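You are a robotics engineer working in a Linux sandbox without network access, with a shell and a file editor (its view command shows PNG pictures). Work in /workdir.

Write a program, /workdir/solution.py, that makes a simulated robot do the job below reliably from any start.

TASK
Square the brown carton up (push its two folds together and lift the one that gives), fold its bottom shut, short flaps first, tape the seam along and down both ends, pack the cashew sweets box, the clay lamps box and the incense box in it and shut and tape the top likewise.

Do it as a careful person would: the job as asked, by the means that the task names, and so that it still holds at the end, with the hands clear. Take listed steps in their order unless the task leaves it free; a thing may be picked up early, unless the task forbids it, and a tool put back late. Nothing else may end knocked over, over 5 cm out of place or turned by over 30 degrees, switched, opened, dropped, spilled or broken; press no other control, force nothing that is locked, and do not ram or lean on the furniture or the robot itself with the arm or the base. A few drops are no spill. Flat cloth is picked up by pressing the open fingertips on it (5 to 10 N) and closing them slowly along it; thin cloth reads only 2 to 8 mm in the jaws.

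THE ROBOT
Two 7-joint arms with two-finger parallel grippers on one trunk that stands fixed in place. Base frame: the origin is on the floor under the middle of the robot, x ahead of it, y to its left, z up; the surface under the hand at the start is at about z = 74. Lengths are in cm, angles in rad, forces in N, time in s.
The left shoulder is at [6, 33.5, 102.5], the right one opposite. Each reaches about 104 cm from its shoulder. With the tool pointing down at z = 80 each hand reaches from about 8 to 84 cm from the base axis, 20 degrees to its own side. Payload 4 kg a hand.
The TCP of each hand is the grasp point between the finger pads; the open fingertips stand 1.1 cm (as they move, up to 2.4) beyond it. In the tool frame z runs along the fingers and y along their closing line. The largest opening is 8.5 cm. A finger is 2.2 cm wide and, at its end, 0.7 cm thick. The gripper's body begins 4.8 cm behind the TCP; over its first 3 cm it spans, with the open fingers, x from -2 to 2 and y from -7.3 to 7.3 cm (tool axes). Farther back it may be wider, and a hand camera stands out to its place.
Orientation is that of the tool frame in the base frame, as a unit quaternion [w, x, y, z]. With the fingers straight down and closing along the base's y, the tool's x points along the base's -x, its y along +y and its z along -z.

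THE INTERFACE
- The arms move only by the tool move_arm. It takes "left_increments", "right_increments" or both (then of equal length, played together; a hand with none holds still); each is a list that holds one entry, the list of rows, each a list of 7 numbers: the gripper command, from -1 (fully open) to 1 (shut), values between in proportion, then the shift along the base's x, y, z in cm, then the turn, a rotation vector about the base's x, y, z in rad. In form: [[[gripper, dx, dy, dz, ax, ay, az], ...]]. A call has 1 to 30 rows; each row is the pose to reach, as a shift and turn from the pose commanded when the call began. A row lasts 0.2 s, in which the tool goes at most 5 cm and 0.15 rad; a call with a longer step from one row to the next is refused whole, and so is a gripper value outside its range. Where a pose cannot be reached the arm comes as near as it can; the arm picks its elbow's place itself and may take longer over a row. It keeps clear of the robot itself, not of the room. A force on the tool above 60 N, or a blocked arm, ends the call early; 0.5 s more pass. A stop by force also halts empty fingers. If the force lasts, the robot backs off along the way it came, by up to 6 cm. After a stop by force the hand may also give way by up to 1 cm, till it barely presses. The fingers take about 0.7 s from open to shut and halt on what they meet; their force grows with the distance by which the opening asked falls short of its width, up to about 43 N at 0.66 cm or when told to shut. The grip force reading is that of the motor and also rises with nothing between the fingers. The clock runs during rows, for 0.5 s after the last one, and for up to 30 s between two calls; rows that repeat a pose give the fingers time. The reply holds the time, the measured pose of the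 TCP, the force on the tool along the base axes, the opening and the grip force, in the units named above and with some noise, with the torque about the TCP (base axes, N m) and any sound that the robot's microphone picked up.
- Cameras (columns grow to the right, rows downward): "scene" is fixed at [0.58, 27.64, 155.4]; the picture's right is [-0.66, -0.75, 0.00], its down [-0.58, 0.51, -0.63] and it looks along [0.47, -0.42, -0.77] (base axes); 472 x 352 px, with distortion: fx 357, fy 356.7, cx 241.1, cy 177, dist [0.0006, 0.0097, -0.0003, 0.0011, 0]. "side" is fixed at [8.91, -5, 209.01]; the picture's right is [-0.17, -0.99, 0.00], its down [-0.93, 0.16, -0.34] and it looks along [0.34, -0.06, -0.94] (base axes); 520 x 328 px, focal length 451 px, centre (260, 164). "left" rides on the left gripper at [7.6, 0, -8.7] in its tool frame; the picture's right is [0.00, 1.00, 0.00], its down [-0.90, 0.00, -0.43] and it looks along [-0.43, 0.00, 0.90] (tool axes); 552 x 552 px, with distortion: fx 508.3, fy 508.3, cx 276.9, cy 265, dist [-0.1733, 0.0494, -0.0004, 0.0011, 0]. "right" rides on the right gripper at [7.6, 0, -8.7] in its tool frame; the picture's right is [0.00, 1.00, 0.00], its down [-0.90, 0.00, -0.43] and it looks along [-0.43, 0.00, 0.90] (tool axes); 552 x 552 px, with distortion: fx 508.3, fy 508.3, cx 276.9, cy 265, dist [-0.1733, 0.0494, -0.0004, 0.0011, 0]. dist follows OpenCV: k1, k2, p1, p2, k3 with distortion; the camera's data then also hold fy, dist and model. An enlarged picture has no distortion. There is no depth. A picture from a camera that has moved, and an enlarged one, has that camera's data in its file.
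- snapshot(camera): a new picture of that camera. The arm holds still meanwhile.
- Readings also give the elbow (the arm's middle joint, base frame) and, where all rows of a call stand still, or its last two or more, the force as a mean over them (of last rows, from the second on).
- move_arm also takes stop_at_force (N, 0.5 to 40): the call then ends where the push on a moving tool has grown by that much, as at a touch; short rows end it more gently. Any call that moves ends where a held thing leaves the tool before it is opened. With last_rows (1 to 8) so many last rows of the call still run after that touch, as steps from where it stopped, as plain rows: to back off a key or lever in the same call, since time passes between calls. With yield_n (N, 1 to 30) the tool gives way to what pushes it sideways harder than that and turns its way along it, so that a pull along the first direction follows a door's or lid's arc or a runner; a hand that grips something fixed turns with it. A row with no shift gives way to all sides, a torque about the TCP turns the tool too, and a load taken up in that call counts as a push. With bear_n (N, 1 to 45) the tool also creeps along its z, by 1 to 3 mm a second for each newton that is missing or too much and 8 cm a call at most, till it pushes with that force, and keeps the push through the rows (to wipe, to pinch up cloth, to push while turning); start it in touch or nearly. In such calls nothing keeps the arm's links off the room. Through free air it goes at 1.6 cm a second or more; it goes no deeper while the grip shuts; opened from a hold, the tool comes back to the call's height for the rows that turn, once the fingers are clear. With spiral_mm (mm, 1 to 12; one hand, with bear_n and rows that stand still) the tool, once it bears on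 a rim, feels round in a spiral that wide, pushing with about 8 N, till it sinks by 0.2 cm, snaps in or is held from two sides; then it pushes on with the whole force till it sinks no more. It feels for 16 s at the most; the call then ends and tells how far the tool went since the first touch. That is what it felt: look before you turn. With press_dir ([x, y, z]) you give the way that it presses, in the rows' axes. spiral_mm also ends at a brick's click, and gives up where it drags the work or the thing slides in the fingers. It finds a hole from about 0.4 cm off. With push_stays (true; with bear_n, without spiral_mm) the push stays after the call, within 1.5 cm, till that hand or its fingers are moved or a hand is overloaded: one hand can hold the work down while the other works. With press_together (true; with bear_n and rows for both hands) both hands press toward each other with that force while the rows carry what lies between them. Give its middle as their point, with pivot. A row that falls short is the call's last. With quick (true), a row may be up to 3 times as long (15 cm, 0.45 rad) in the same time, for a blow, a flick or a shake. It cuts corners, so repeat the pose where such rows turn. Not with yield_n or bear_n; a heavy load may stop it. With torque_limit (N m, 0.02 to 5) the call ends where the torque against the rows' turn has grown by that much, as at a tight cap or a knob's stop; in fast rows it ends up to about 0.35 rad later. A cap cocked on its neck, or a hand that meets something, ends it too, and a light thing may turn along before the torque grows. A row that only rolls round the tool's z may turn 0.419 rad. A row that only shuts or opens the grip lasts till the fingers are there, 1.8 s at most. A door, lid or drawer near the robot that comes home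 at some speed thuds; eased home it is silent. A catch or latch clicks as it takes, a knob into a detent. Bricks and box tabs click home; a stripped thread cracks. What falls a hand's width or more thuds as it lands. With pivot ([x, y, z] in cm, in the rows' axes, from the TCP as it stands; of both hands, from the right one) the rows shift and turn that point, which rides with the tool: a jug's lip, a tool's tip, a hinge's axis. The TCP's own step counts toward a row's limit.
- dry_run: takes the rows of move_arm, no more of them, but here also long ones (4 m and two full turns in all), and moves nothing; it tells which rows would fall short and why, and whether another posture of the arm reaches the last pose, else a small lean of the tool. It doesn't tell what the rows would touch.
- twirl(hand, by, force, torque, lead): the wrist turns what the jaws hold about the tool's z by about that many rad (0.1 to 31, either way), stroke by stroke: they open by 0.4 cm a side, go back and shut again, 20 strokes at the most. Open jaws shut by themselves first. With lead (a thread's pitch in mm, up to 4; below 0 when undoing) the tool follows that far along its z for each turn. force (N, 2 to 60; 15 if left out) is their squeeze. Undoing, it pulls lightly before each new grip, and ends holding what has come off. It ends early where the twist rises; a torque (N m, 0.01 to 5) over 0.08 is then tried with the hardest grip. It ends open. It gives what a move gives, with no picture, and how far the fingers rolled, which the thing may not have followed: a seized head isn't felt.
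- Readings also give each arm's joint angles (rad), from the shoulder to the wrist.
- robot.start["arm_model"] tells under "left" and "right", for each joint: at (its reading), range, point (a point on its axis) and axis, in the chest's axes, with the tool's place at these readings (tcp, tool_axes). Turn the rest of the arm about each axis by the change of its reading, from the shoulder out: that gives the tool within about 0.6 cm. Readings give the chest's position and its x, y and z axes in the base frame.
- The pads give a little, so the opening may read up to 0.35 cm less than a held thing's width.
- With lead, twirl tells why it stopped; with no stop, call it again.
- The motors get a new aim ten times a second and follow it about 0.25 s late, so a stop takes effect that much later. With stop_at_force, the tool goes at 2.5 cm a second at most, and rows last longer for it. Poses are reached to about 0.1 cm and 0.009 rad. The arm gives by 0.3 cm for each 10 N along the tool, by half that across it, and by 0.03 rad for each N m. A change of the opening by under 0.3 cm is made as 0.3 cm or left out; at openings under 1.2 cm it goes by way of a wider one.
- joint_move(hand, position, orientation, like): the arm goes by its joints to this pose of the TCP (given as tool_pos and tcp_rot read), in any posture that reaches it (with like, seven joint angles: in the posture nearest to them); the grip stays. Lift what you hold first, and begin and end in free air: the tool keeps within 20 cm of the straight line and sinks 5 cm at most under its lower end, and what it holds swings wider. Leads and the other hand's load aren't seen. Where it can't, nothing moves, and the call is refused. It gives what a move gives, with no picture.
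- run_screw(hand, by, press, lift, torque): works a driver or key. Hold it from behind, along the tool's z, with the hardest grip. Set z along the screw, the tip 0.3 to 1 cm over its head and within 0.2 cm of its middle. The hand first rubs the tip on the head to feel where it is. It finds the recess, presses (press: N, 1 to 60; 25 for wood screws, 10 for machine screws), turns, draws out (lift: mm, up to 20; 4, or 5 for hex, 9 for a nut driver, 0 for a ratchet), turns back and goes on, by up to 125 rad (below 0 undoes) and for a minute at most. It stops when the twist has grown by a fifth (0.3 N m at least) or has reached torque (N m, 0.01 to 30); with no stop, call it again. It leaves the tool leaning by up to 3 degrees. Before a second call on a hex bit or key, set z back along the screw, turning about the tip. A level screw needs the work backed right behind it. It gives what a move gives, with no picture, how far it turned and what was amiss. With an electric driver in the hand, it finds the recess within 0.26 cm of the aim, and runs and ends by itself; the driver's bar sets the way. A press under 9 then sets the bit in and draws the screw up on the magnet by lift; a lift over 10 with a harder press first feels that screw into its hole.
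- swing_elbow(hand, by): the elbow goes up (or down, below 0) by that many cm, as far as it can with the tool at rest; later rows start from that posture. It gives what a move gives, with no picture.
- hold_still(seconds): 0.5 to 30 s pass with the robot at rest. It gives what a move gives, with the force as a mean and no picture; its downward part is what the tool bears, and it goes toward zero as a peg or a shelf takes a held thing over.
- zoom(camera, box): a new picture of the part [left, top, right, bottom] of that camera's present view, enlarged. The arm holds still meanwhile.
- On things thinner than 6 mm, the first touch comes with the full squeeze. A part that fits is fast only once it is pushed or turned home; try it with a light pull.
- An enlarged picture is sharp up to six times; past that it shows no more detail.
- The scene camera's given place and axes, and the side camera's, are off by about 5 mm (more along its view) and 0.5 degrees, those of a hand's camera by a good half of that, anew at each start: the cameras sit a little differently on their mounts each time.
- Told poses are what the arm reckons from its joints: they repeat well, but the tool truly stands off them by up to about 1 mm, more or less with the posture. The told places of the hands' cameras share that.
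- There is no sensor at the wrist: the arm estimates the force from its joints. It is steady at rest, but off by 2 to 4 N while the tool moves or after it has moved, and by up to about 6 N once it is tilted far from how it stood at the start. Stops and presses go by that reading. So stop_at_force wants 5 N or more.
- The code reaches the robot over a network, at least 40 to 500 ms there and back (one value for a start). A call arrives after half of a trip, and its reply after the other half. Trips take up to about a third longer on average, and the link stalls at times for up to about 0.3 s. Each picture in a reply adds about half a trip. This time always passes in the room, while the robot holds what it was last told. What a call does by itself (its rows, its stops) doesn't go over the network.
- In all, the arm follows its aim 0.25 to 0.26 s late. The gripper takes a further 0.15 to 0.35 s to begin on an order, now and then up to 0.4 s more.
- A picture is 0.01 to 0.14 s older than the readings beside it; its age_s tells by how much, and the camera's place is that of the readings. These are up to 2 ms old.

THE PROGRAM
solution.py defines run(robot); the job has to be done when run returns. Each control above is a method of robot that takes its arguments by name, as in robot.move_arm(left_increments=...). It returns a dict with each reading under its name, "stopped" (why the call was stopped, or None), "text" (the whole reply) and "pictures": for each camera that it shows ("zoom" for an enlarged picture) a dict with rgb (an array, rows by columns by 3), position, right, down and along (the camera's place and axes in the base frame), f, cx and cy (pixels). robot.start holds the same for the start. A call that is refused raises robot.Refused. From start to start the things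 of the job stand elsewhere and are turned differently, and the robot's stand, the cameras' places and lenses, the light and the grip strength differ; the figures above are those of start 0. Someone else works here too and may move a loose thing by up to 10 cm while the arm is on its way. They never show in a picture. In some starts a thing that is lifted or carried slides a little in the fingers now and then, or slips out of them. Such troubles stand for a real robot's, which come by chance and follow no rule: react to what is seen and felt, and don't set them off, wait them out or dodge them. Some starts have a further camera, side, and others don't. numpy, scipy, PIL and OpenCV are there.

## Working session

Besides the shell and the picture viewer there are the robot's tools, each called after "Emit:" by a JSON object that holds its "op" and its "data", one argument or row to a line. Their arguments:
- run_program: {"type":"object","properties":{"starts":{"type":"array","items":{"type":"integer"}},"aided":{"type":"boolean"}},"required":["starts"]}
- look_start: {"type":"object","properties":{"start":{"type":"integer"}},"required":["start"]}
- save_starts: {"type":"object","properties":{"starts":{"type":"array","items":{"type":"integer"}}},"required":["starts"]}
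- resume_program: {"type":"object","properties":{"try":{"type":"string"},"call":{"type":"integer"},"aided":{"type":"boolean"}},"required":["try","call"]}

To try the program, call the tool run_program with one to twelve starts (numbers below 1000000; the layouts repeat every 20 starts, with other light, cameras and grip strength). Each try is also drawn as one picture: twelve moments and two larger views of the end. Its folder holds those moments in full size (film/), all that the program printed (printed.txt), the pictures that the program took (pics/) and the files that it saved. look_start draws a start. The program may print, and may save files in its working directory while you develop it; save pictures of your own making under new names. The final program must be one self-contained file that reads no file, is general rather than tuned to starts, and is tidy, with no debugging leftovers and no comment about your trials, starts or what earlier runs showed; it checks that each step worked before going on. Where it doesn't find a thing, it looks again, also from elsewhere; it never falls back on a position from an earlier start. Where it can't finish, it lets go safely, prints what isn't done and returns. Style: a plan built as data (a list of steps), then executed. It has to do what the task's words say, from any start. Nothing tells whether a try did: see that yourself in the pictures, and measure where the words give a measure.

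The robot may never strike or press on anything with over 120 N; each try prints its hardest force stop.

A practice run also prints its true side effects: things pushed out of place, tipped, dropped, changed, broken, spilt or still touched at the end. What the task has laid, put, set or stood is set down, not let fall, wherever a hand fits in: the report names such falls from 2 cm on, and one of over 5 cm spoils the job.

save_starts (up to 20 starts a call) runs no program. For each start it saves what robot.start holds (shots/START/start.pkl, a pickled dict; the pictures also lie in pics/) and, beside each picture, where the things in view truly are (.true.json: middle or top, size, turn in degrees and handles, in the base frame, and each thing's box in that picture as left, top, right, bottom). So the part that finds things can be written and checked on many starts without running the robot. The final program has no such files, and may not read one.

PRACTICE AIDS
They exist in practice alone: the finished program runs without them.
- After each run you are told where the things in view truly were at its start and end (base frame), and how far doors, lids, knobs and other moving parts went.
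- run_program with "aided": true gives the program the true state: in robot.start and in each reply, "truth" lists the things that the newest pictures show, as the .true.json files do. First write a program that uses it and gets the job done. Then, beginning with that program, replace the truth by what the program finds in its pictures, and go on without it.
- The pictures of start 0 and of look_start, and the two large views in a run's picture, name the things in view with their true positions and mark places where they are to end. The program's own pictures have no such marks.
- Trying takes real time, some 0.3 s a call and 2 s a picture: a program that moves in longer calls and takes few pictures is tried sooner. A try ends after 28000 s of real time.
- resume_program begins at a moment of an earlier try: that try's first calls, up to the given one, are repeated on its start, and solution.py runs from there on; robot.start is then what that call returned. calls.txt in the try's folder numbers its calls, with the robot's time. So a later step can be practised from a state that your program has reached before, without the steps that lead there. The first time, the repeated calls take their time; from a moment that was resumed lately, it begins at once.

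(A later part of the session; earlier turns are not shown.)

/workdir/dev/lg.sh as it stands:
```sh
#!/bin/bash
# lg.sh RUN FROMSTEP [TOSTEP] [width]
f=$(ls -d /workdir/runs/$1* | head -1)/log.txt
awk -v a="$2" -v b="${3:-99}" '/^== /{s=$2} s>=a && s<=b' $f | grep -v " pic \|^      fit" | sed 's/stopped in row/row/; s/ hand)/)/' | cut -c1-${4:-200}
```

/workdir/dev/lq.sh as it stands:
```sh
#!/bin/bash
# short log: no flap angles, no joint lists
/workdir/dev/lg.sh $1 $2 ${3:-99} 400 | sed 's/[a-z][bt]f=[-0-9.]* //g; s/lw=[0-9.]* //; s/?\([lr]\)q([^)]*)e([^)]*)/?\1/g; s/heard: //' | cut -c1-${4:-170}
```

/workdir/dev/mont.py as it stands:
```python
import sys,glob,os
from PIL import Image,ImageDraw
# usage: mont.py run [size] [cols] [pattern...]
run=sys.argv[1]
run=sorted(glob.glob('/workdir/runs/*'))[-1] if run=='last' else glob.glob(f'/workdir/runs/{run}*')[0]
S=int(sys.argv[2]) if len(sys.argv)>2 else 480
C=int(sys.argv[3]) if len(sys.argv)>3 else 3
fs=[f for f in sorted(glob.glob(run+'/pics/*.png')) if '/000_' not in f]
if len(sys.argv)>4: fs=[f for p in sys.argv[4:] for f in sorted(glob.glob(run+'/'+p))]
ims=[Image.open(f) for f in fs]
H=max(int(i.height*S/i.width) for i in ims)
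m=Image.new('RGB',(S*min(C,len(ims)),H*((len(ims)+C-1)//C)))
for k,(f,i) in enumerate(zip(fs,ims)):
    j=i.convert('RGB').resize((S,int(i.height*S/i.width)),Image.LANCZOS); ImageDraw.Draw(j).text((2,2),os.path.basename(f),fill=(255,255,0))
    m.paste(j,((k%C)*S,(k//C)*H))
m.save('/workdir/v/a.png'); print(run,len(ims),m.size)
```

Emit:
{"op": "run_program", "data": {
  "starts": [12,19,3,5],
  "aided": true
}}

```text
start 12: the program ran to its end; ended at 93 s after 59 calls; force stops 0; side effects: none; picture: runs/042_start12/film.png
truly, at the start (base frame, cm): cashew sweets box middle [50.5, 36.5, 75.7], turned 152.0 degrees; brown carton inside top [40.6, -2.8, 82.8], turned -71.0 degrees; clay lamps box middle [44.7, 22.1, 75.9], turned 115.0 degrees; incense box middle [64.7, 21.0, 75.2], turned -79.0 degrees; brown carton back wall middle [50.4, -17.5, 75.2], turned to 178.0 degrees (shut 90.0, open 0.0); brown carton back top flap middle [59.2, -14.4, 75.2], turned to 0.0 degrees (shut 90.0, open 0.0); brown carton back bottom flap middle [41.5, -20.5, 75.2], turned to 0.0 degrees (shut 90.0, open 0.0); brown carton front top flap middle [53.7, 1.7, 74.2], turned to 0.0 degrees (shut 90.0, open 0.0); brown carton left wall middle [43.7, 1.9, 74.9], turned to 2.0 degrees (shut 90.0, open 0.0); brown carton left top flap middle [52.2, 4.9, 74.9], turned to 0.0 degrees (shut 90.0, open 0.0); brown carton front bottom flap middle [36.0, -4.4, 74.2], turned to 0.0 degrees (shut 90.0, open 0.0); brown carton left bottom flap middle [35.2, -1.0, 74.9], turned to 0.0 degrees (shut 90.0, open 0.0); carton leaflet middle [82.5, -14.6, 87.3], turned -75.0 degrees; red tape gun middle [48.9, -45.6, 76.9], turned 10.0 degrees
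truly, at the end (base frame, cm): brown carton middle [44.8, -1.4, 74.2], turned -71.0 degrees; cashew sweets box middle [50.5, 36.5, 75.7], turned 152.0 degrees; brown carton inside top [40.6, -2.8, 82.8], turned -71.0 degrees; clay lamps box middle [44.7, 22.1, 75.9], turned 115.0 degrees; incense box middle [64.7, 21.0, 75.2], turned -79.0 degrees; red tape gun middle [48.9, -45.6, 76.9], turned 10.0 degrees
truly, parts that move: brown carton back wall turns from 90 (shut) to 0 (open) degrees: 178 at the start, 178 to 178 on the way, 178 at the end; brown carton back top flap turns from 90 (shut) to 0 (open) degrees: 0 at the start, 0 to 0 on the way, 0 at the end; brown carton back bottom flap turns from 90 (shut) to 0 (open) degrees: 0 at the start, 0 to 0 on the way, 0 at the end; brown carton front top flap turns from 90 (shut) to 0 (open) degrees: 0 at the start, 0 to 0 on the way, 0 at the end; brown carton left wall turns from 90 (shut) to 0 (open) degrees: 2 at the start, 2 to 2 on the way, 2 at the end; brown carton left top flap turns from 90 (shut) to 0 (open) degrees: 0 at the start, 0 to 0 on the way, 0 at the end; brown carton front bottom flap turns from 90 (shut) to 0 (open) degrees: 0 at the start, 0 to 0 on the way, 0 at the end; brown carton left bottom flap turns from 90 (shut) to 0 (open) degrees: 0 at the start, 0 to 0 on the way, 0 at the end
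clear the work site: the clay lamps box is not between the fingers
clear the work site: the clay lamps box is not between the fingers
clear the work site: the clay lamps box is not between the fingers
clear the work site: the clay lamps box is not between the fingers
clear the work site: the clay lamps box is not between the fingers
clear the work site: the clay lamps box is not between the fingers
FAILED step 1 clear the work site at call 59, 93.0 s

start 19: the program crashed; ended at 315 s after 154 calls; force stops 0; side effects: gift tape gun is still touched; picture: runs/042_start19/film.png
truly, at the start (base frame, cm): brown carton middle [39.3, -16.3, 74.2], turned -118.0 degrees; cashew sweets box middle [25.4, 13.4, 75.7], turned -33.0 degrees; brown carton inside top [35.3, -14.2, 82.8], turned -118.0 degrees; clay lamps box middle [37.4, 17.6, 75.9], turned -96.0 degrees; incense box middle [50.4, 8.5, 75.2], turned -42.0 degrees; brown carton back top flap middle [39.4, -35.7, 75.2], turned to 0.0 degrees (shut 90.0, open 0.0); carton leaflet middle [70.9, -24.7, 87.3], turned -95.0 degrees; brown carton right top flap middle [37.4, -38.6, 74.5], turned to -0.0 degrees (shut 90.0, open 0.0); brown carton front top flap middle [47.5, -20.8, 74.2], turned to 0.0 degrees (shut 90.0, open 0.0); brown carton left top flap middle [48.8, -17.5, 74.9], turned to 0.0 degrees (shut 90.0, open 0.0); brown carton back wall middle [31.1, -31.2, 75.2], turned to 178.0 degrees (shut 90.0, open 0.0); brown carton right wall middle [29.5, -34.3, 74.5], turned to 2.0 degrees (shut 90.0, open 0.0); red tape gun middle [38.9, -55.6, 76.9], turned 10.0 degrees; brown carton left wall middle [40.9, -13.2, 74.9], turned to 2.0 degrees (shut 90.0, open 0.0); brown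 carton back bottom flap middle [22.9, -26.7, 75.2], turned to 0.0 degrees (shut 90.0, open 0.0); brown carton right bottom flap middle [21.6, -30.0, 74.5], turned to -0.0 degrees (shut 90.0, open 0.0)
truly, at the end (base frame, cm): brown carton middle [33.4, -14.3, 87.6], turned -151.0 degrees; cashew sweets box middle [44.2, 32.5, 75.7], turned 0.0 degrees; brown carton inside top [37.6, -21.9, 92.1], turned -151.0 degrees; clay lamps box middle [42.7, 22.0, 75.9], turned 0.0 degrees; incense box middle [59.1, 18.8, 75.2], turned -90.0 degrees; red tape gun middle [40.5, -52.4, 101.9], turned -74.0 degrees; brown carton back wall middle [41.7, -29.6, 87.6], turned to 90.4 degrees (shut 90.0, open 0.0); brown carton back bottom flap middle [39.6, -25.8, 92.7], turned to 90.3 degrees (shut 90.0, open 0.0); brown carton right bottom flap middle [30.7, -25.7, 92.3], turned to 90.0 degrees (shut 90.0, open 0.0); brown carton left bottom flap middle [44.5, -18.1, 92.3], turned to 90.0 degrees (shut 90.0, open 0.0); brown carton right wall middle [26.9, -27.8, 87.6], turned to 89.6 degrees (shut 90.0, open 0.0); brown carton front bottom flap middle [35.5, -18.1, 92.7], turned to 90.3 degrees (shut 90.0, open 0.0); brown carton left wall middle [48.3, -16.1, 87.6], turned to 89.6 degrees (shut 90.0, open 0.0); brown carton back top flap middle [41.7, -29.5, 78.3], turned to 1.2 degrees (shut 90.0, open 0.0); brown carton right top flap middle [26.9, -27.8, 78.7], turned to -0.0 degrees (shut 90.0, open 0.0); brown carton left top flap middle [48.3, -16.1, 78.7], turned to -0.0 degrees (shut 90.0, open 0.0)
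truly, parts that move: brown carton back top flap turns from 90 (shut) to 0 (open) degrees: 0 at the start, 0 to 3.4 on the way, 1.2 at the end; brown carton right top flap turns from 90 (shut) to 0 (open) degrees: -0 at the start, -0 to -0 on the way, -0 at the end; brown carton front top flap turns from 90 (shut) to 0 (open) degrees: 0 at the start, -2.3 to 4.1 on the way, 0.4 at the end; brown carton left top flap turns from 90 (shut) to 0 (open) degrees: 0 at the start, 0 to 0 on the way, -0 at the end; brown carton back wall turns from 90 (shut) to 0 (open) degrees: 178 at the start, 45.3 to 178 on the way, 90.4 at the end; brown carton right wall turns from 90 (shut) to 0 (open) degrees: 2 at the start, 2 to 134.7 on the way, 89.6 at the end; brown carton left wall turns from 90 (shut) to 0 (open) degrees: 2 at the start, 2 to 134.7 on the way, 89.6 at the end; brown carton back bottom flap turns from 90 (shut) to 0 (open) degrees: 0 at the start, -1.5 to 90.3 on the way, 90.3 at the end
Traceback (most recent call last):
  File "solution.py", line 1586, in run
    pickle.dump((number + 1, (pack_({k: v for k, v in job.__dict__.items() if k not in ('robot', 'arms')}),
    ~~~~~~~~~~~^^^^^^^^^^^^^^^^^^^^^^^^^^^^^^^^^^^^^^^^^^^^^^^^^^^^^^^^^^^^^^^^^^^^^^^^^^^^^^^^^^^^^^^^^^^^
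_pickle.PicklingError: Can't pickle <class '<run_path>.Posture'>: import of module '<run_path>' failed

start 3: the program crashed; ended at 384 s after 172 calls; force stops 0; side effects: gift tape gun is still touched; picture: runs/042_start3/film.png
truly, at the start (base frame, cm): brown carton middle [45.3, -13.4, 74.2], turned -116.0 degrees; cashew sweets box middle [30.7, 21.1, 75.7], turned 53.0 degrees; brown carton inside top [41.3, -11.4, 82.8], turned -116.0 degrees; clay lamps box middle [42.5, 15.7, 75.9], turned -79.0 degrees; incense box middle [60.7, 7.0, 75.2], turned -154.0 degrees; brown carton back top flap middle [46.2, -32.8, 75.2], turned to 0.0 degrees (shut 90.0, open 0.0); brown carton back wall middle [37.8, -28.6, 75.2], turned to 178.0 degrees (shut 90.0, open 0.0); brown carton front top flap middle [53.7, -17.5, 74.2], turned to 0.0 degrees (shut 90.0, open 0.0); brown carton left top flap middle [54.9, -14.2, 74.9], turned to 0.0 degrees (shut 90.0, open 0.0); brown carton back bottom flap middle [29.4, -24.5, 75.2], turned to 0.0 degrees (shut 90.0, open 0.0); brown carton left wall middle [46.8, -10.2, 74.9], turned to 2.0 degrees (shut 90.0, open 0.0); brown carton right bottom flap middle [28.2, -27.8, 74.5], turned to -0.0 degrees (shut 90.0, open 0.0); brown carton front bottom flap middle [36.9, -9.3, 74.2], turned to 0.0 degrees (shut 90.0, open 0.0); brown carton left bottom flap middle [38.7, -6.3, 74.9], turned to 0.0 degrees (shut 90.0, open 0.0); carton leaflet middle [77.3, -27.8, 87.3], turned -79.0 degrees; red tape gun middle [43.9, -55.6, 76.9], turned 10.0 degrees
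truly, at the end (base frame, cm): brown carton middle [35.9, -14.3, 87.6], turned -151.0 degrees; cashew sweets box middle [43.5, 31.1, 75.7], turned 0.0 degrees; brown carton inside top [40.1, -21.9, 92.1], turned -151.0 degrees; clay lamps box middle [57.2, 25.1, 75.9], turned -90.0 degrees; incense box middle [66.1, 19.0, 75.2], turned 90.0 degrees; red tape gun middle [43.2, -49.4, 101.0], turned 1.0 degrees; brown carton back wall middle [44.2, -29.6, 87.6], turned to 90.4 degrees (shut 90.0, open 0.0); brown carton back bottom flap middle [42.1, -25.8, 92.7], turned to 90.2 degrees (shut 90.0, open 0.0); brown carton right bottom flap middle [33.2, -25.8, 92.3], turned to 90.0 degrees (shut 90.0, open 0.0); brown carton left bottom flap middle [47.0, -18.1, 92.3], turned to 90.0 degrees (shut 90.0, open 0.0); brown carton right wall middle [29.4, -27.8, 87.6], turned to 89.6 degrees (shut 90.0, open 0.0); brown carton front bottom flap middle [38.0, -18.1, 92.7], turned to 90.3 degrees (shut 90.0, open 0.0); brown carton left wall middle [50.8, -16.1, 87.6], turned to 89.6 degrees (shut 90.0, open 0.0); brown carton back top flap middle [44.2, -29.5, 78.3], turned to 0.6 degrees (shut 90.0, open 0.0); brown carton right top flap middle [29.4, -27.8, 78.7], turned to -0.0 degrees (shut 90.0, open 0.0); brown carton left top flap middle [50.8, -16.1, 78.7], turned to 0.0 degrees (shut 90.0, open 0.0)
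truly, parts that move: brown carton back top flap turns from 90 (shut) to 0 (open) degrees: 0 at the start, 0 to 2.5 on the way, 0.6 at the end; brown carton back wall turns from 90 (shut) to 0 (open) degrees: 178 at the start, 45.9 to 178 on the way, 90.4 at the end; brown carton front top flap turns from 90 (shut) to 0 (open) degrees: 0 at the start, -1.4 to 1.9 on the way, 0.4 at the end; brown carton left top flap turns from 90 (shut) to 0 (open) degrees: 0 at the start, 0 to 0 on the way, 0 at the end; brown carton back bottom flap turns from 90 (shut) to 0 (open) degrees: 0 at the start, -1.4 to 90.3 on the way, 90.2 at the end; brown carton left wall turns from 90 (shut) to 0 (open) degrees: 2 at the start, 2 to 134.1 on the way, 89.6 at the end; brown carton right bottom flap turns from 90 (shut) to 0 (open) degrees: -0 at the start, -0 to 98.4 on the way, 90 at the end; brown carton front bottom flap turns from 90 (shut) to 0 (open) degrees: 0 at the start, -3 to 90.3 on the way, 90.3 at the end
clear the work site: the cashew sweets box slipped out of the fingers
clear the work site: the cashew sweets box is not between the fingers
Traceback (most recent call last):
  File "solution.py", line 1586, in run
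    pickle.dump((number + 1, (pack_({k: v for k, v in job.__dict__.items() if k not in ('robot', 'arms')}),
    ~~~~~~~~~~~^^^^^^^^^^^^^^^^^^^^^^^^^^^^^^^^^^^^^^^^^^^^^^^^^^^^^^^^^^^^^^^^^^^^^^^^^^^^^^^^^^^^^^^^^^^^
_pickle.PicklingError: Can't pickle <class '<run_path>.Posture'>: import of module '<run_path>' failed

start 5: the program crashed; ended at 318 s after 153 calls; force stops 0; side effects: gift tape gun is still touched; picture: runs/042_start5/film.png
truly, at the start (base frame, cm): brown carton middle [40.8, -17.3, 74.2], turned -109.0 degrees; cashew sweets box middle [27.4, 13.7, 75.7], turned -60.0 degrees; brown carton inside top [36.6, -15.9, 82.8], turned -109.0 degrees; clay lamps box middle [37.4, 5.0, 75.9], turned -89.0 degrees; incense box middle [47.5, 12.6, 75.2], turned -105.0 degrees; brown carton front top flap middle [49.7, -20.4, 74.2], turned to 0.0 degrees (shut 90.0, open 0.0); brown carton left top flap middle [50.4, -17.0, 74.9], turned to 0.0 degrees (shut 90.0, open 0.0); carton leaflet middle [69.5, -20.3, 87.3], turned -107.0 degrees; brown carton back top flap middle [44.1, -36.5, 75.2], turned to 0.0 degrees (shut 90.0, open 0.0); brown carton left wall middle [42.0, -14.0, 74.9], turned to 2.0 degrees (shut 90.0, open 0.0); brown carton back wall middle [35.2, -33.4, 75.2], turned to 178.0 degrees (shut 90.0, open 0.0); brown carton left bottom flap middle [33.5, -11.1, 74.9], turned to 0.0 degrees (shut 90.0, open 0.0); brown carton right top flap middle [42.5, -39.7, 74.5], turned to -0.0 degrees (shut 90.0, open 0.0); brown carton right wall middle [34.0, -36.7, 74.5], turned to 2.0 degrees (shut 90.0, open 0.0); brown carton front bottom flap middle [31.9, -14.3, 74.2], turned to 0.0 degrees (shut 90.0, open 0.0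); brown carton back bottom flap middle [26.3, -30.3, 75.2], turned to 0.0 degrees (shut 90.0, open 0.0)
truly, at the end (base frame, cm): brown carton middle [33.4, -14.1, 87.6], turned -153.0 degrees; cashew sweets box middle [43.8, 28.0, 75.7], turned 0.0 degrees; brown carton inside top [37.3, -21.9, 92.1], turned -153.0 degrees; clay lamps box middle [67.7, 17.4, 75.9], turned -90.0 degrees; incense box middle [58.2, 18.4, 75.2], turned -92.0 degrees; red tape gun middle [22.6, -32.5, 115.5], turned 10.0 degrees; brown carton left bottom flap middle [44.3, -18.3, 92.3], turned to 90.0 degrees (shut 90.0, open 0.0); brown carton right bottom flap middle [30.3, -25.4, 92.3], turned to 90.0 degrees (shut 90.0, open 0.0); brown carton front bottom flap middle [35.3, -18.0, 92.7], turned to 90.3 degrees (shut 90.0, open 0.0); brown carton right wall middle [26.4, -27.4, 87.6], turned to 89.6 degrees (shut 90.0, open 0.0); brown carton left wall middle [48.2, -16.4, 87.6], turned to 89.6 degrees (shut 90.0, open 0.0); brown carton back bottom flap middle [39.2, -25.8, 92.7], turned to 90.3 degrees (shut 90.0, open 0.0); brown carton back wall middle [41.2, -29.7, 87.6], turned to 90.4 degrees (shut 90.0, open 0.0); brown carton right top flap middle [26.4, -27.4, 78.7], turned to -0.0 degrees (shut 90.0, open 0.0); brown carton left top flap middle [48.2, -16.4, 78.7], turned to 0.0 degrees (shut 90.0, open 0.0); carton leaflet middle [69.5, -20.3, 87.3], turned -107.0 degrees
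truly, parts that move: brown carton front top flap turns from 90 (shut) to 0 (open) degrees: 0 at the start, -0.8 to 5.4 on the way, 1.5 at the end; brown carton left top flap turns from 90 (shut) to 0 (open) degrees: 0 at the start, 0 to 0 on the way, 0 at the end; brown carton back top flap turns from 90 (shut) to 0 (open) degrees: 0 at the start, 0 to 3.2 on the way, 0.8 at the end; brown carton left wall turns from 90 (shut) to 0 (open) degrees: 2 at the start, 2 to 134.3 on the way, 89.6 at the end; brown carton back wall turns from 90 (shut) to 0 (open) degrees: 178 at the start, 45.7 to 178 on the way, 90.4 at the end; brown carton left bottom flap turns from 90 (shut) to 0 (open) degrees: 0 at the start, 0 to 90 on the way, 90 at the end; brown carton right top flap turns from 90 (shut) to 0 (open) degrees: -0 at the start, -0 to -0 on the way, -0 at the end; brown carton right wall turns from 90 (shut) to 0 (open) degrees: 2 at the start, 2 to 134.3 on the way, 89.6 at the end
clear the work site: the incense box slipped out of the fingers
tape the bottom seam: the right hand cannot reach
Traceback (most recent call last):
  File "solution.py", line 1586, in run
    pickle.dump((number + 1, (pack_({k: v for k, v in job.__dict__.items() if k not in ('robot', 'arms')}),
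    ~~~~~~~~~~~^^^^^^^^^^^^^^^^^^^^^^^^^^^^^^^^^^^^^^^^^^^^^^^^^^^^^^^^^^^^^^^^^^^^^^^^^^^^^^^^^^^^^^^^^^^^
_pickle.PicklingError: Can't pickle <class '<run_path>.Posture'>: import of module '<run_path>' failed
```

```bash
cd /workdir/dev && ./lq.sh 042_start12 1 1 | head -24; ls ../runs/042_start12/ | head -30; echo; ./lq.sh 042_start3 1 1 200 | grep -v " pic " | head -60
```

```text
== 1 clear the work site
9 14s travel:484 R(50.7,-30.1,119.3)F(-0,-3,-2)w8.5 | lw=2
10 18s look_closely:806 L(47.1,18.7,91.1)F(3,-0,-1)w8.5 | lw=2
   seen find_box clay lamps box True (44.9,21.9,-66.1)(13.5, 5.2, 3.8) err(0.22,-0.21,-1.1)
12 19s take_box:823 L(44.1,23.8,80.6)F(2,0,2)w7.0 | C(44.8,-1.4,74.2)-71,0
13 21s take_box:824 L(44.1,23.8,77.0)F(1,0,2)w7.0 | C(44.8,-1.4,74.2)-71,0
   seen see_hold True (-2.1,0.0,4.4) 3.8
15 25s back_off:1384 L(44.1,23.8,104.0)F(-1,1,-2)w7.0 R(50.6,-29.9,119.2)F(-0,-2,-2)w8.5 | lw=2
16 27s travel:484 L(48.9,16.0,124.9)F(1,2,-1)w8.5 | 
   seen find_box cashew sweets box True (51.1,36.4,-28.6)(13.0, 5.6, 3.4) err(0.64,-0.11,-0.6)
   seen find_box clay lamps box True (45.5,22.2,-65.2)(13.5, 5.2, 3.8) err(0.75,0.12,-0.2)
   seen find_box incense box True (65.0,21.2,-79.3)(15.0, 4.2, 2.4) err(0.31,0.24,-0.3)
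18 30s look_closely:806 L(47.1,18.6,91.0)F(1,1,2)w8.5 | C(44.8,-1.4,74.2)-71,0
   seen find_box clay lamps box True (44.9,21.9,-65.7)(13.5, 5.2, 3.8) err(0.22,-0.19,-0.7)
20 32s take_box:823 L(44.0,23.8,80.5)F(1,0,1)w7.0 | C(44.8,-1.4,74.2)-71,0
21 34s take_box:824 L(44.0,23.8,77.0)F(0,2,-0)w7.0 | C(44.8,-1.4,74.2)-71,0
   seen see_hold True (-2.1,0.0,4.6) 0.6
23 37s back_off:1384 L(44.0,23.8,104.0)F(2,0,2)w7.0 R(50.6,-29.9,119.2)F(-0,-2,-3)w8.5 | lw=2
24 40s travel:484 L(48.9,15.9,124.9)F(0,1,0)w8.5 | 
   seen find_box cashew sweets box True (51.2,36.4,-28.0)(13.0, 5.6, 3.4) err(0.69,-0.12,0.0)
   seen find_box clay lamps box True (45.5,22.2,-65.0)(13.5, 5.2, 3.8) err(0.82,0.11,0.0)
   seen find_box incense box True (65.0,21.2,-79.2)(15.0, 4.2, 2.4) err(0.34,0.23,-0.2)
26 43s look_closely:806 L(47.2,18.6,91.0)F(2,2,1)w8.5 | C(44.8,-1.4,74.2)-71,0
   seen find_box clay lamps box True (44.9,21.9,-66.1)(13.5, 5.2, 3.8) err(0.25,-0.21,-1.1)
calls.txt
film
film.png
fit_004_clb55.jpg
fit_004_csb48.jpg
fit_005_tg97.jpg
fit_008_c81.jpg
fit_011_clb47.jpg
fit_014_clb72.jpg
fit_017_clb52.jpg
fit_017_csb49.jpg
fit_019_clb48.jpg
fit_022_clb100.jpg
fit_025_clb50.jpg
fit_025_csb49.jpg
fit_027_clb47.jpg
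fit_030_clb81.jpg
fit_033_csb55.jpg
fit_035_clb34.jpg
fit_038_clb84.jpg
fit_041_csb52.jpg
fit_043_clb48.jpg
fit_046_clb83.jpg
fit_049_clb55.jpg
fit_049_csb52.jpg
fit_051_clb47.jpg
fit_055_clb75.jpg
fit_058_clb55.jpg
log.txt
moves.pkl

== 1 clear the work site
7 13s travel:484 R(50.4,-37.4,119.4)F(0,-0,-2)w8.5 | C(45.3,-13.4,74.2)-116,0
8 16s look_closely:806 L(33.1,24.2,90.6)F(0,0,-1)w8.5 | C(45.3,-13.4,74.2)-116,0
   seen find_box cashew sweets box True (30.7,21.2,52.7)(13.0, 5.6, 3.4) err(0.05,0.10,-0.3)
10 18s take_box:823 L(29.9,20.1,79.9)F(-0,-1,-2)w7.5 | lw=2
11 21s take_box:824 L(30.0,20.0,76.4)F(-0,0,-1)w7.5 | lw=2
   seen see_hold True (-1.3,0.0,2.3) -29.6
13 23s take_box:828 L(30.0,20.0,76.4)F(-0,0,-0)w5.5 | lw=2
   HELD csb (2.4,-0.3,4.8) 0
14 24s put_box:848 L(31.2,21.2,81.0)F(0,0,-1)w5.1 | ! row 4 (left): the held thing left the tool
15 27s back_off:1384 L(31.2,21.3,104.0)F(-0,1,-2)w5.1 R(50.5,-37.4,119.4)F(-0,0,-2)w8.5 | 
16 30s travel:484 L(48.9,16.0,124.9)F(0,-1,-0)w8.5 | 
   seen find_box incense box True (60.8,7.0,26.4)(15.0, 4.2, 2.4) err(0.09,-0.05,0.4)
   seen find_box cashew sweets box True (30.8,21.1,52.5)(13.0, 5.6, 3.4) err(-0.02,-0.06,0.5)
   seen find_box clay lamps box True (42.5,15.8,-78.1)(13.5, 5.2, 3.8) err(-0.01,0.11,0.9)
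18 34s look_closely:806 L(33.1,24.3,90.6)F(-0,0,-1)w8.5 | C(45.3,-13.4,74.2)-116,0
   seen find_box cashew sweets box True (30.8,21.3,52.5)(13.0, 5.6, 3.4) err(0.03,0.06,0.5)
   MOVED csb (30.8,21.2,75.7) (33.3,26.0,75.7) 52.0 0
20 36s take_box:823 L(30.0,20.2,79.8)F(0,1,-2)w7.4 | lw=2
21 38s take_box:824 L(30.0,20.2,76.3)F(-1,0,-1)w7.4 | lw=2
   seen see_hold False (-1.4,0.0,2.4) -30.0
23 42s back_off:1384 L(30.0,20.2,104.0)F(1,0,-2)w7.4 R(50.5,-37.4,119.4)F(1,0,-1)w8.5 | 
24 45s travel:484 L(48.9,16.0,124.9)F(-0,-1,-1)w8.5 | 
   seen find_box incense box True (60.9,7.0,26.2)(15.0, 4.2, 2.4) err(0.17,-0.04,0.2)
   seen find_box cashew sweets box True (33.4,26.0,52.6)(13.0, 5.6, 3.4) err(0.09,-0.03,-0.4)
   seen find_box clay lamps box True (42.5,15.7,-78.5)(13.5, 5.2, 3.8) err(0.02,0.04,0.5)
26 49s look_closely:806 L(35.7,29.1,90.6)F(-0,0,0)w8.5 | C(45.3,-13.4,74.2)-116,0
   seen find_box cashew sweets box True (33.4,26.0,52.8)(13.0, 5.6, 3.4) err(0.05,0.02,-0.2)
28 51s take_box:823 L(32.3,24.7,80.0)F(-0,-0,-2)w7.4 | lw=2
29 54s take_box:824 L(32.3,24.7,76.5)F(-0,-0,-2)w7.4 | lw=2
   seen see_hold True (-1.7,0.0,2.5) -14.6
31 56s take_box:828 L(32.3,24.7,76.6)F(0,-1,-2)w5.5 | lw=2
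   HELD csb (1.8,0.0,0.4) 0
32 59s put_box:848 L(41.9,31.0,79.5)F(-0,0,-3)w5.5 | lw=2
33 61s set_down:838 L(41.9,31.1,76.5)F(-1,1,-2)w5.5 | ! row 7 (left): TOUCH
34 63s set_down:840 L(41.9,31.1,76.6)F(-1,1,-1)w7.4 | lw=2
35 64s elbow:524 L(41.9,31.0,76.6)F(-0,0,-1)w7.4 | e(34,38,133)
36 66s put_box:851 L(41.9,31.0,84.6)F(0,1,-2)w7.4 | lw=2
37 69s look_closely:806 L(43.3,11.8,91.1)F(1,0,-1)w8.5 | lw=2
   seen find_box clay lamps box True (42.5,15.7,-78.7)(13.5, 5.2, 3.8) err(0.00,-0.04,0.3)
39 71s elbow:524 L(43.3,11.8,91.1)F(-0,0,-1)w8.5 | e(24,28,140)
40 73s take_box:823 L(42.1,17.6,80.6)F(-0,-0,-1)w7.0 | lw=2
41 75s take_box:824 L(42.1,17.6,77.1)F(1,0,-1)w7.0 | lw=2
   seen see_hold True (-2.1,0.0,3.2) -0.1
43 77s take_box:828 L(42.1,17.6,77.1)F(0,0,0)w5.1 | lw=2
   HELD clb (2.0,0.0,1.3) 0
44 81s put_box:848 L(57.1,27.0,80.1)F(0,-1,-2)w5.1 | lw=2
45 83s set_down:838 L(57.1,27.0,77.2)F(0,0,-1)w5.1 | ! row 7 (left): TOUCH
46 85s set_down:840 L(57.1,27.0,77.2)F(-0,0,-0)w7.0 | lw=2
47 86s put_box:851 L(57.1,27.0,85.2)F(-0,1,-1)w7.0 | lw=2
48 90s look_closely:806 L(64.3,8.7,90.8)F(-1,-0,-2)w8.5 | lw=2
   seen find_box incense box True (60.7,7.0,26.3)(15.0, 4.2, 2.4) err(-0.02,0.03,0.3)
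50 92s take_box:823 L(58.8,6.1,80.4)F(-0,1,-1)w6.0 | C(45.3,-13.4,74.2)-116,0
51 94s take_box:824 L(58.7,6.1,76.8)F(0,0,-1)w6.0 | C(45.3,-13.4,74.2)-116,0
   seen see_hold True (-2.1,0.0,2.9) -0.4
53 97s take_box:828 L(58.7,6.1,76.8)F(-0,0,0)w4.1 | C(45.3,-13.4,74.2)-116,0
   HELD ib (2.1,0.0,1.6) 0
54 101s put_box:848 L(66.1,21.1,79.9)F(0,0,-1)w4.1 | C(45.3,-13.4,74.2)-116,0
55 104s set_down:838 L(66.1,21.2,76.8)F(0,0,-0)w4.1 | C(45.3,-13.4,74.2)-116,0 ! row 7 (left): TOUCH
56 105s set_down:840 L(66.1,21.2,76.8)F(-0,0,-1)w6.0 | C(45.3,-13.4,74.2)-116,0
```

```bash
cd /workdir/dev && ./lg.sh 042_start5 7 8 330 | sed 's/[a-z][bt]f=[-0-9.]* //g' | grep -v " pic "; cat src/b_vision.py
```

```text
== 7 take the tape gun for the bottom
117 232s travel:484 R(38.8,-61.3,100.8)F(0,-0,2)w8.5 | lw=90 C(33.4,-14.2,87.6)-153,90
   seen find_gun True (38.8,-60.4,10.7) err(-0.12,0.19,0.7)
119 235s grasp_gun:1199 R(34.0,-63.0,82.6)F(1,-1,1)w5.5 | lw=90 C(33.4,-14.2,87.6)-153,90 ?rq(-1.9,0.9,-0.8,2.2,-0.8,0.3,2.3)e(-6,-63,130)
120 238s grasp_gun:1200 R(34.0,-63.0,77.1)F(-1,-1,-0)w5.5 | lw=90 C(33.4,-14.2,87.6)-153,90 ?rq(-1.9,1.1,-0.8,2.2,-0.7,0.2,2.3)e(-8,-67,123)
121 239s grasp_gun:1202 R(34.0,-63.0,77.1)F(-2,-1,-0)w2.2 | lw=90 C(33.4,-14.2,87.6)-153,90 ?rq(-1.9,1.1,-0.8,2.2,-0.7,0.2,2.3)e(-8,-67,123)
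   seen see_hold True (-5.1,-1.7,3.2) 43.7
   HELD rtg (3.6,-1.7,3.8) 0
123 241s grasp_gun:1207 R(34.1,-62.9,79.2)F(0,-1,-4)w2.2 | lw=90 C(33.4,-14.2,87.6)-153,90 ?rq(-1.9,1.0,-0.8,2.2,-0.7,0.2,2.3)e(-7,-66,126)
124 244s grasp_gun:1208 R(38.7,-61.4,100.7)F(-0,-1,-3)w2.2 | lw=90 C(33.4,-14.2,87.6)-153,90
125 248s travel:484 R(37.3,-49.4,105.4)F(1,0,-5)w2.2 | lw=90 C(33.4,-14.2,87.6)-153,90
   seen see_hold True (-5.2,-1.7,3.3) 43.7
   done 7 at call 126
== 8 tape the bottom seam
   seen find_carton True (37.1,-22.2,-63.0) skew 0.7 folds (88,78,48,49)
128 251s tape_seam:1272 L(32.1,-24.6,100.2)F(1,-1,2)w8.5 | lw=90 C(33.4,-14.2,87.6)-153,90
129 252s elbow:524 L(32.1,-24.6,100.2)F(1,-1,2)w8.5 | lw=90 C(33.4,-14.2,87.6)-153,90 e(8,4,133)
130 254s press_down:1078 L(32.2,-24.5,94.3)F(1,-1,13)w8.7 | lw=89.6 C(33.4,-14.2,87.6)-153,90
131 255s press_down:1083 L(32.3,-24.6,94.2)F(1,-0,18)w8.7 | lw=89.6 C(33.4,-14.2,87.6)-153,90
132 256s press_down:1083 L(32.3,-24.7,94.2)F(1,0,22)w8.7 | lw=89.6 C(33.5,-14.3,87.6)-153,90
133 260s tape_seam:1275 L(32.3,-24.7,94.2)F(1,0,22)w8.7 R(51.5,-15.4,107.8)F(1,1,-6)w2.2 | lw=89.6 C(33.5,-14.3,87.6)-153,90
   seen see_hold True (-5.2,-1.7,3.4) 42.9
135 262s roll:1264 L(32.3,-24.7,94.2)F(1,-0,22)w8.7 R(48.9,-16.9,107.8)F(6,3,-6)w2.2 | lw=89.6 C(33.5,-14.3,87.6)-153,90 ! heard: rip
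136 267s roll:1264 L(32.3,-24.7,94.2)F(1,-1,22)w8.7 R(46.8,-17.8,113.7)F(2,-1,11)w2.2 | lw=89.7 C(33.5,-14.4,87.6)-153,90 ! heard: rip, rip, rip
137 273s roll:1264 L(32.3,-24.7,94.2)F(1,-1,22)w8.7 R(40.4,-21.1,113.7)F(2,2,8)w2.2 | lw=89.7 C(33.5,-14.4,87.6)-153,90 ! heard: rip, rip, rip, rip
138 274s tape_seam:1284 L(32.1,-24.4,95.0)F(2,0,-0)w8.5 | lw=89.7 C(33.4,-14.2,87.6)-153,90 ! row 4 (left): the held thing left the tool
139 275s tape_seam:1284 L(32.1,-24.4,95.1)F(2,0,0)w8.5 | lw=89.7 C(33.4,-14.2,87.6)-153,90
140 278s tape_seam:1285 L(28.5,-16.8,98.4)F(-2,-1,1)w6.5 | lw=89.7 C(33.4,-14.2,87.6)-153,90
141 281s elbow:524 L(28.5,-16.8,98.4)F(-3,-1,0)w6.5 | lw=89.7 C(33.4,-14.2,87.6)-153,90 e(18,25,142)
142 282s tape_seam:1285 L(34.2,-15.3,96.2)F(-3,0,-0)w6.5 | lw=89.7 C(33.4,-14.2,87.6)-153,90
143 284s elbow:524 L(34.2,-15.3,96.3)F(-2,1,-1)w6.5 | lw=89.7 C(33.4,-14.2,87.6)-153,90 e(22,24,140)
144 285s press_down:1078 L(34.3,-15.5,94.8)F(-3,1,11)w6.6 | lw=89.7 C(33.5,-14.2,87.6)-153,90
145 286s press_down:1083 L(34.3,-15.6,94.8)F(-4,2,23)w6.7 | lw=89.7 C(33.5,-14.4,87.6)-153,90
146 293s roll:1264 L(34.3,-15.6,94.8)F(-4,2,22)w6.7 R(30.9,-26.1,112.7)F(2,1,6)w2.2 | lw=89.7 C(33.5,-14.4,87.6)-153,90 ! heard: rip, rip
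147 300s roll:1264 L(34.3,-15.6,94.8)F(-4,2,22)w6.7 R(21.7,-30.7,110.2)F(-1,-1,4)w2.2 | lw=89.6 C(33.5,-14.4,87.6)-153,90 ! heard: rip, rip, rip
148 305s roll:1264 L(34.3,-15.6,94.8)F(-4,2,22)w6.7 R(16.1,-33.7,108.2)F(37,15,-3)w2.2 | lw=89.6 C(33.5,-14.4,87.6)-153,90 ! the right upper arm leant on something, up to 36 N heard: rip, rip
149 306s roll:1264 L(34.3,-15.6,94.8)F(-4,2,22)w6.7 R(16.1,-34.2,108.2)F(38,19,-7)w2.2 | lw=89.6 C(33.5,-14.4,87.6)-153,90 ! right hand out of reach, approached as far as the arm can: row 5 (row 5: the arm would meet the robot's body; short by 0.4 cm and 0.0 rad) the right upper arm leant on somet
   HELD rtg (5.8,-1.7,4.0) 78
150 308s back_off:1384 L(34.2,-15.3,98.1)F(-2,0,0)w6.5 R(14.4,-35.9,109.6)F(2,-1,-7)w2.2 | lw=89.6 C(33.4,-14.1,87.6)-153,90 ! right hand out of reach, approached as far as the arm can: row 3 (row 3: joint 6 at its end (1 is at the shoulder); short by 0.7 cm and 0.0 rad) the right upper ar
151 315s back_off:1384 L(34.4,-15.4,104.0)F(-2,0,0)w6.5 R(16.0,-34.1,118.0)F(1,-1,-6)w2.2 | lw=89.6 C(33.4,-14.1,87.6)-153,90 ! heard: snap
152 318s travel:484 L(48.9,-6.3,119.0)F(-2,-2,1)w8.5 R(16.0,-34.1,118.0)F(1,-1,-6)w2.2 | lw=89.6 C(33.4,-14.1,87.6)-153,90
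   seen find_carton True (37.1,-22.2,-63.2) skew 0.8 folds (88,79,83,83)
   seen tape [0.65 0.66 0.68 0.7  0.75 0.76 0.67 0.6  0.58 0.54 0.49 0.51]
# ---------------------------------------------------------------- seeing

CAMERA_AT = vec(7.6, 0, -8.7)
CAMERA_AXES = np.column_stack([Y, unit([-0.9, 0, -0.43]), unit([-0.43, 0, 0.9])])
PAD_OUTLINE = [(1.28, -2.5), (1.28, 0.65), (0.98, 0.95), (-0.62, 0.95), (-0.92, 0.65), (-0.92, -2.5)]


def looking(eye, target, up=X):
    """The aim that has a hand's camera at eye, looking at target."""
    along = unit(target - eye)
    right = unit(np.cross(along, up))
    axes = np.column_stack([right, np.cross(along, right), along]) @ CAMERA_AXES.T
    return Aim(eye - axes @ CAMERA_AT, axes, OPEN)


def table_colour(picture):
    """The colour of the grey table, the least warm of the large areas in a picture from above."""
    rgb = cv2.blur(picture["rgb"].astype(np.float32), (7, 7))[::4, ::4].reshape(-1, 3) + 1
    rgb = rgb[rgb.sum(1) > 0.6 * np.median(rgb.sum(1))]
    warmth = np.log(rgb[:, 0] / rgb[:, 2])
    return np.median(rgb[abs(warmth - np.percentile(warmth, 20)) < 0.06], axis=0)


def closed(mask, size):
    return cv2.morphologyEx(mask, cv2.MORPH_CLOSE, np.ones((size, size)))


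def with_print(mask, off_table):
    """A box's colour, with its lettering and the light frame that is printed round its top."""
    body = closed(cv2.morphologyEx(mask, cv2.MORPH_OPEN, np.ones((3, 3))), 15)
    for contour in cv2.findContours(body, cv2.RETR_EXTERNAL, cv2.CHAIN_APPROX_SIMPLE)[0]:
        cv2.fillConvexPoly(body, cv2.convexHull(contour), 1)
    frame = round(FRAME_SHARE * cv2.distanceTransform(body, cv2.DIST_L2, 3).max())
    grown = cv2.dilate(body, cv2.getStructuringElement(cv2.MORPH_ELLIPSE, (2 * frame + 1,) * 2))
    return closed(mask | grown & off_table, 13)


class View:
    """A hand camera's picture, freed of distortion, colour cast and the error of its mount."""

    def __init__(self, picture, grey, mount):
        self.axes = np.column_stack([picture["right"], picture["down"], picture["along"]])
        self.eye = picture["position"] + self.axes @ mount
        self.focal, self.centre = 0.95 * picture["f"], vec(picture["cx"], picture["cy"]) - 0.5
        lens, plain = (np.array([[fx, 0, self.centre[0]], [0, fy, self.centre[1]], [0, 0, 1]])
                       for fx, fy in ((picture["f"], picture.get("fy", picture["f"])), (self.focal,) * 2))
        rgb = cv2.undistort(picture["rgb"], lens, np.array(picture.get("dist", [0.0] * 5)), None, plain)
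        self.rgb = cv2.GaussianBlur(rgb.astype(np.float32), (0, 0), 1.0) / grey
        hue, saturation, value = cv2.split(cv2.cvtColor(self.rgb, cv2.COLOR_RGB2HSV))
        tinted = saturation * value > 0.05
        off_table = closed(cv2.medianBlur(np.uint8(saturation * (value + 0.15) > 0.1), 5), 11)
        self.masks = {"fingers": (value < 0.5) & ~tinted}
        for name, (middle, half, least) in COLOURS.items():
            mask = (abs(wrapped(hue - middle)) < half) & (saturation > least) & tinted
            mask = closed(cv2.medianBlur(mask.astype(np.uint8), 3), 5)
            self.masks[name] = with_print(mask, off_table) if name in BOXES else mask

    def pixels(self, points):
        seen = (points - self.eye) @ self.axes
        return self.centre + self.focal * seen[..., :2] / np.maximum(seen[..., 2:], 1.0)

    def on_level(self, pixels, height):
        rays = np.column_stack([(pixels - self.centre) / self.focal, np.ones(len(pixels))]) @ self.axes.T
        return self.eye + rays * (TABLE + height - self.eye[2]) / np.minimum(rays[:, 2:], -0.05)

    def blobs(self, name, height, least_area, gap):
        """Middle and long axis of the largest patches of a colour, joined over gaps of so many cm."""
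        scale = self.focal / (self.eye[2] - TABLE - height)
        mask = cv2.morphologyEx(self.masks[name], cv2.MORPH_OPEN, np.ones((3, 3)))
        _, labels = cv2.connectedComponents(cv2.dilate(mask, np.ones((1 + int(gap * scale),) * 2)))
        labels *= mask
        areas = np.bincount(labels.ravel())[1:] / scale ** 2
        for label in np.argsort(-areas)[:3]:
            if areas[label] > least_area:
                points = self.on_level(np.argwhere(labels == label + 1)[:, ::-1], height)
                ground = ((points - self.eye) @ self.axes[:, 2]) ** 3
                axis = np.linalg.eigh(np.cov(points[:, :2].T, aweights=ground))[1][:, 1]
                yield (*np.average(points[:, :2], 0, ground), np.degrees(np.arctan2(axis[1], axis[0])))

    def outline(self, parts):
        """Points on the outline of convex parts, as weights of their corners, with outward normals."""
        corners = self.pixels(np.vstack(parts))
        covered = np.zeros(self.rgb.shape[:2], np.uint8)
        pick, first, weights, normals = np.eye(len(corners)), 0, [], []
        for part in parts:
            own = corners[first:first + len(part)].astype(np.float32)
            hull = first + cv2.convexHull(own, returnPoints=False)[:, 0]
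            first += len(part)
            cv2.fillConvexPoly(covered, corners[hull].round().astype(np.int32), 1)
            for start, end in zip(hull, np.roll(hull, -1)):
                edge = corners[end] - corners[start]
                count = min(round(np.linalg.norm(edge) / 7), 80)
                for share in (np.arange(count) + 0.5) / max(count, 1):
                    weights.append((1 - share) * pick[start] + share * pick[end])
                    normals.append(edge[::-1] * (1, -1) / np.hypot(*edge))
        weights, normals = np.reshape(weights, (-1, len(corners))), np.reshape(normals, (-1, 2))
        points = weights @ corners
        inside = ((points > 10) & (points < np.array(covered.shape[::-1]) - 10)).all(1)
        keep = inside & (sample(covered, points + 2.5 * normals) < 0.5)
        return weights[keep], normals[keep]

    def edges(self, name, points, normals, reach):
        """How far out from each point a colour ends, whether it does, and whether a finger hides it."""
        depth = 4 + reach // 3
        steps = np.arange(-reach - depth, reach + depth) + 0.5
        lines = points[:, None] + steps[:, None] * normals[:, None]
        sums = np.pad(np.cumsum(sample(self.masks[name], lines), axis=1), ((0, 0), (1, 0)))
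        means = (sums[:, depth:] - sums[:, :-depth]) / depth
        offsets = np.arange(-reach, reach + 1)
        strength = means[:, :-depth] - 1.5 * means[:, depth:] - 0.1 * abs(offsets) / reach
        found = strength.max(1) > 0.3
        hidden = ~found & (sample(self.masks["fingers"], points - 3 * normals) > 0.5)
        return offsets[strength.argmax(1)], found, hidden


def sample(image, pixels):
    """The image's values at pixels, zero outside it."""
    columns, rows = np.moveaxis(np.round(pixels).astype(int), -1, 0)
    padded = np.pad(image, ((1, 1), (1, 1)) + ((0, 0),) * (image.ndim - 2))
    return padded[np.clip(rows + 1, 0, image.shape[0] + 1), np.clip(columns + 1, 0, image.shape[1] + 1)]


def fit(views, name, shape, guess, spread):
    """Adjust a shape's values till its outline lies on a colour's; also gives the share that does."""
    guess, spread = np.array(guess, float), np.array(spread, float)
    values = guess.copy()
    for reach in (30, 20, 12, 8, 5, 5):
        parts = shape(values)
        nudged = [np.vstack(shape(values + nudge)) for nudge in np.diag(spread / 100)]
        slopes, gaps, visible = [], [], 0
        for view in views:
            weights, normals = view.outline(parts)
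            points = weights @ view.pixels(np.vstack(parts))
            gap, found, hidden = view.edges(name, points, normals, reach)
            moved = [((weights @ view.pixels(corners) - points) * normals).sum(1) for corners in nudged]
            slopes.append(100 * np.column_stack(moved)[found])
            gaps.append(gap[found])
            visible += (~hidden).sum()
        slopes, gaps = np.vstack(slopes), np.concatenate(gaps)
        if len(gaps) < 10:
            return values, 0.0
        change = np.zeros(len(values))
        for slack in np.geomspace(reach, 1 + reach / 8, 5):
            trust = 0.1 / (1 + ((gaps - slopes @ change) / slack) ** 2)
            change = np.linalg.solve(slopes.T * trust @ slopes + np.eye(len(values)),
                                     slopes.T * trust @ gaps + (guess - values) / spread)
        values = values + change * spread
    return values, (abs(gaps - slopes @ change) < 3.5).sum() / visible


def best_fit(views, name, shape, guesses, spread):
    fits = [fit(views, name, shape, guess, spread) for guess in guesses]
    return max(fits, key=lambda result: result[1], default=(None, 0.0))


def mount_error(view, hand):
    """How far the camera sits from its told place, in its own axes, judged by the open finger pads."""
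    pads = [np.array([(x, side * OPEN / 2, z) for x, z in PAD_OUTLINE]) @ hand.axes.T + hand.at for side in (1, -1)]
    shift, match = fit([view], "fingers", lambda by: [pad - view.axes @ by for pad in pads], [0] * 3, [0.5] * 3)
    return shift if match > 0.4 else np.zeros(3)


def first_edge(view, start, outward, length):
    """How far from start the first long straight edge crosses the table's plane, or the view ends."""
    steps, across = np.arange(0, length, 0.25), np.arange(-16, 16, 0.25)
    grid = start + steps[:, None, None] * outward + across[:, None] * np.cross(Z, outward)
    shade = np.log(cv2.blur(sample(view.rgb, view.pixels(grid)), (9, 3)) + 0.05)
    change = shade[4:] - shade[:-4]
    strength = np.percentile(abs(change[..., 1]) + 2 * abs(change[..., 0] - change[..., 2]), 20, axis=1)
    strong = np.flatnonzero(strength > 0.05)
    return steps[strong[0] + 4] if len(strong) else length
```

```bash
cd /workdir/dev && for r in 042_start5 042_start19 042_start3; do echo $r; grep -E "roll:|tape_seam:129|leant|reach" ../runs/$r/log.txt | sed 's/[a-z][bt]f=[-0-9.]* //g; s/L([^)]*)F([^)]*)w[0-9.]* //; s/lw=[0-9.]* //' | tail -9 | cut -c1-420; done; python3 mont.py 042_start12 400 3 fit_014_clb72.jpg fit_022_clb100.jpg pics/014_left.png; ls ../runs/042_start12/pics | head -12
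```

```text
042_start5
135 262s roll:1264 R(48.9,-16.9,107.8)F(6,3,-6)w2.2 | C(33.5,-14.3,87.6)-153,90 ! heard: rip
136 267s roll:1264 R(46.8,-17.8,113.7)F(2,-1,11)w2.2 | C(33.5,-14.4,87.6)-153,90 ! heard: rip, rip, rip
137 273s roll:1264 R(40.4,-21.1,113.7)F(2,2,8)w2.2 | C(33.5,-14.4,87.6)-153,90 ! heard: rip, rip, rip, rip
146 293s roll:1264 R(30.9,-26.1,112.7)F(2,1,6)w2.2 | C(33.5,-14.4,87.6)-153,90 ! heard: rip, rip
147 300s roll:1264 R(21.7,-30.7,110.2)F(-1,-1,4)w2.2 | C(33.5,-14.4,87.6)-153,90 ! heard: rip, rip, rip
148 305s roll:1264 R(16.1,-33.7,108.2)F(37,15,-3)w2.2 | C(33.5,-14.4,87.6)-153,90 ! the right upper arm leant on something, up to 36 N heard: rip, rip
149 306s roll:1264 R(16.1,-34.2,108.2)F(38,19,-7)w2.2 | C(33.5,-14.4,87.6)-153,90 ! right hand out of reach, approached as far as the arm can: row 5 (row 5: the arm would meet the robot's body; short by 0.4 cm and 0.0 rad) the right upper arm leant on something, up to 40 N
150 308s back_off:1384 R(14.4,-35.9,109.6)F(2,-1,-7)w2.2 | C(33.4,-14.1,87.6)-153,90 ! right hand out of reach, approached as far as the arm can: row 3 (row 3: joint 6 at its end (1 is at the shoulder); short by 0.7 cm and 0.0 rad) the right upper arm leant on something, up to 52 N stopped in row 3 (left hand): the held thing left the tool
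042_start19
143 299s roll:1264 R(19.6,-32.3,105.2)F(-1,0,11)w3.5 | C(33.6,-14.6,87.6)-151,90 ! the right upper arm leant on something, up to 12 N
144 300s roll:1264 R(20.6,-31.8,105.9)F(-2,-1,12)w3.6 | C(33.6,-14.6,87.6)-151,90
145 301s roll:1264 R(21.6,-31.3,106.5)F(-2,-1,14)w3.7 | C(33.6,-14.6,87.6)-151,90
146 302s roll:1264 R(22.8,-30.6,107.1)F(-1,0,14)w3.8 | C(33.6,-14.6,87.6)-151,90
147 303s roll:1264 R(23.9,-30.1,107.6)F(-2,0,12)w3.8 | C(33.6,-14.7,87.6)-151,90
148 304s roll:1264 R(24.9,-29.6,107.2)F(1,-3,-6)w2.2 | C(33.6,-14.6,87.6)-151,90 ! heard: snap
149 307s roll:1264 R(16.7,-33.9,109.5)F(-2,2,-3)w2.2 | C(33.6,-14.6,87.6)-151,90
150 309s tape_seam:1299 | C(33.4,-14.3,87.6)-151,90 ! stopped in row 4 (left hand): the held thing left the tool
151 310s tape_seam:1299 | C(33.4,-14.3,87.6)-151,90
042_start3
161 356s roll:1264 R(25.3,-31.0,109.8)F(1,0,3)w2.2 | C(36.0,-14.6,87.6)-151,90 ! heard: rip, rip, rip
162 362s roll:1264 R(18.1,-35.0,107.9)F(0,-0,-1)w2.2 | C(36.0,-14.6,87.6)-151,90 ! heard: rip, rip
163 366s roll:1264 R(17.8,-35.1,105.7)F(-6,-4,-4)w2.2 | C(36.0,-14.6,87.6)-151,90 ! heard: rip
164 370s roll:1264 R(18.4,-34.9,102.4)F(-6,-5,-3)w2.3 | C(36.1,-14.6,87.6)-151,90 ! heard: rip, rip
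165 372s roll:1264 R(19.6,-34.0,104.5)F(-1,-2,-6)w2.3 | C(36.1,-14.5,87.6)-151,90
166 373s roll:1264 R(20.5,-33.6,105.2)F(-5,-3,-6)w2.3 | C(36.1,-14.5,87.6)-151,90 ! heard: snap
167 375s roll:1264 R(16.7,-35.7,109.5)F(-0,-1,-5)w2.2 | C(36.1,-14.5,87.6)-151,90
168 377s tape_seam:1299 | C(35.9,-14.3,87.6)-151,90 ! stopped in row 4 (left hand): the held thing left the tool
169 378s tape_seam:1299 | C(35.9,-14.3,87.6)-151,90
/workdir/runs/042_start12 2 (800, 400)
000_left.json
000_left.png
000_right.json
000_right.png
000_scene.json
000_scene.png
000_side.json
000_side.png
005_left.json
005_left.png
006_right.json
006_right.png
```

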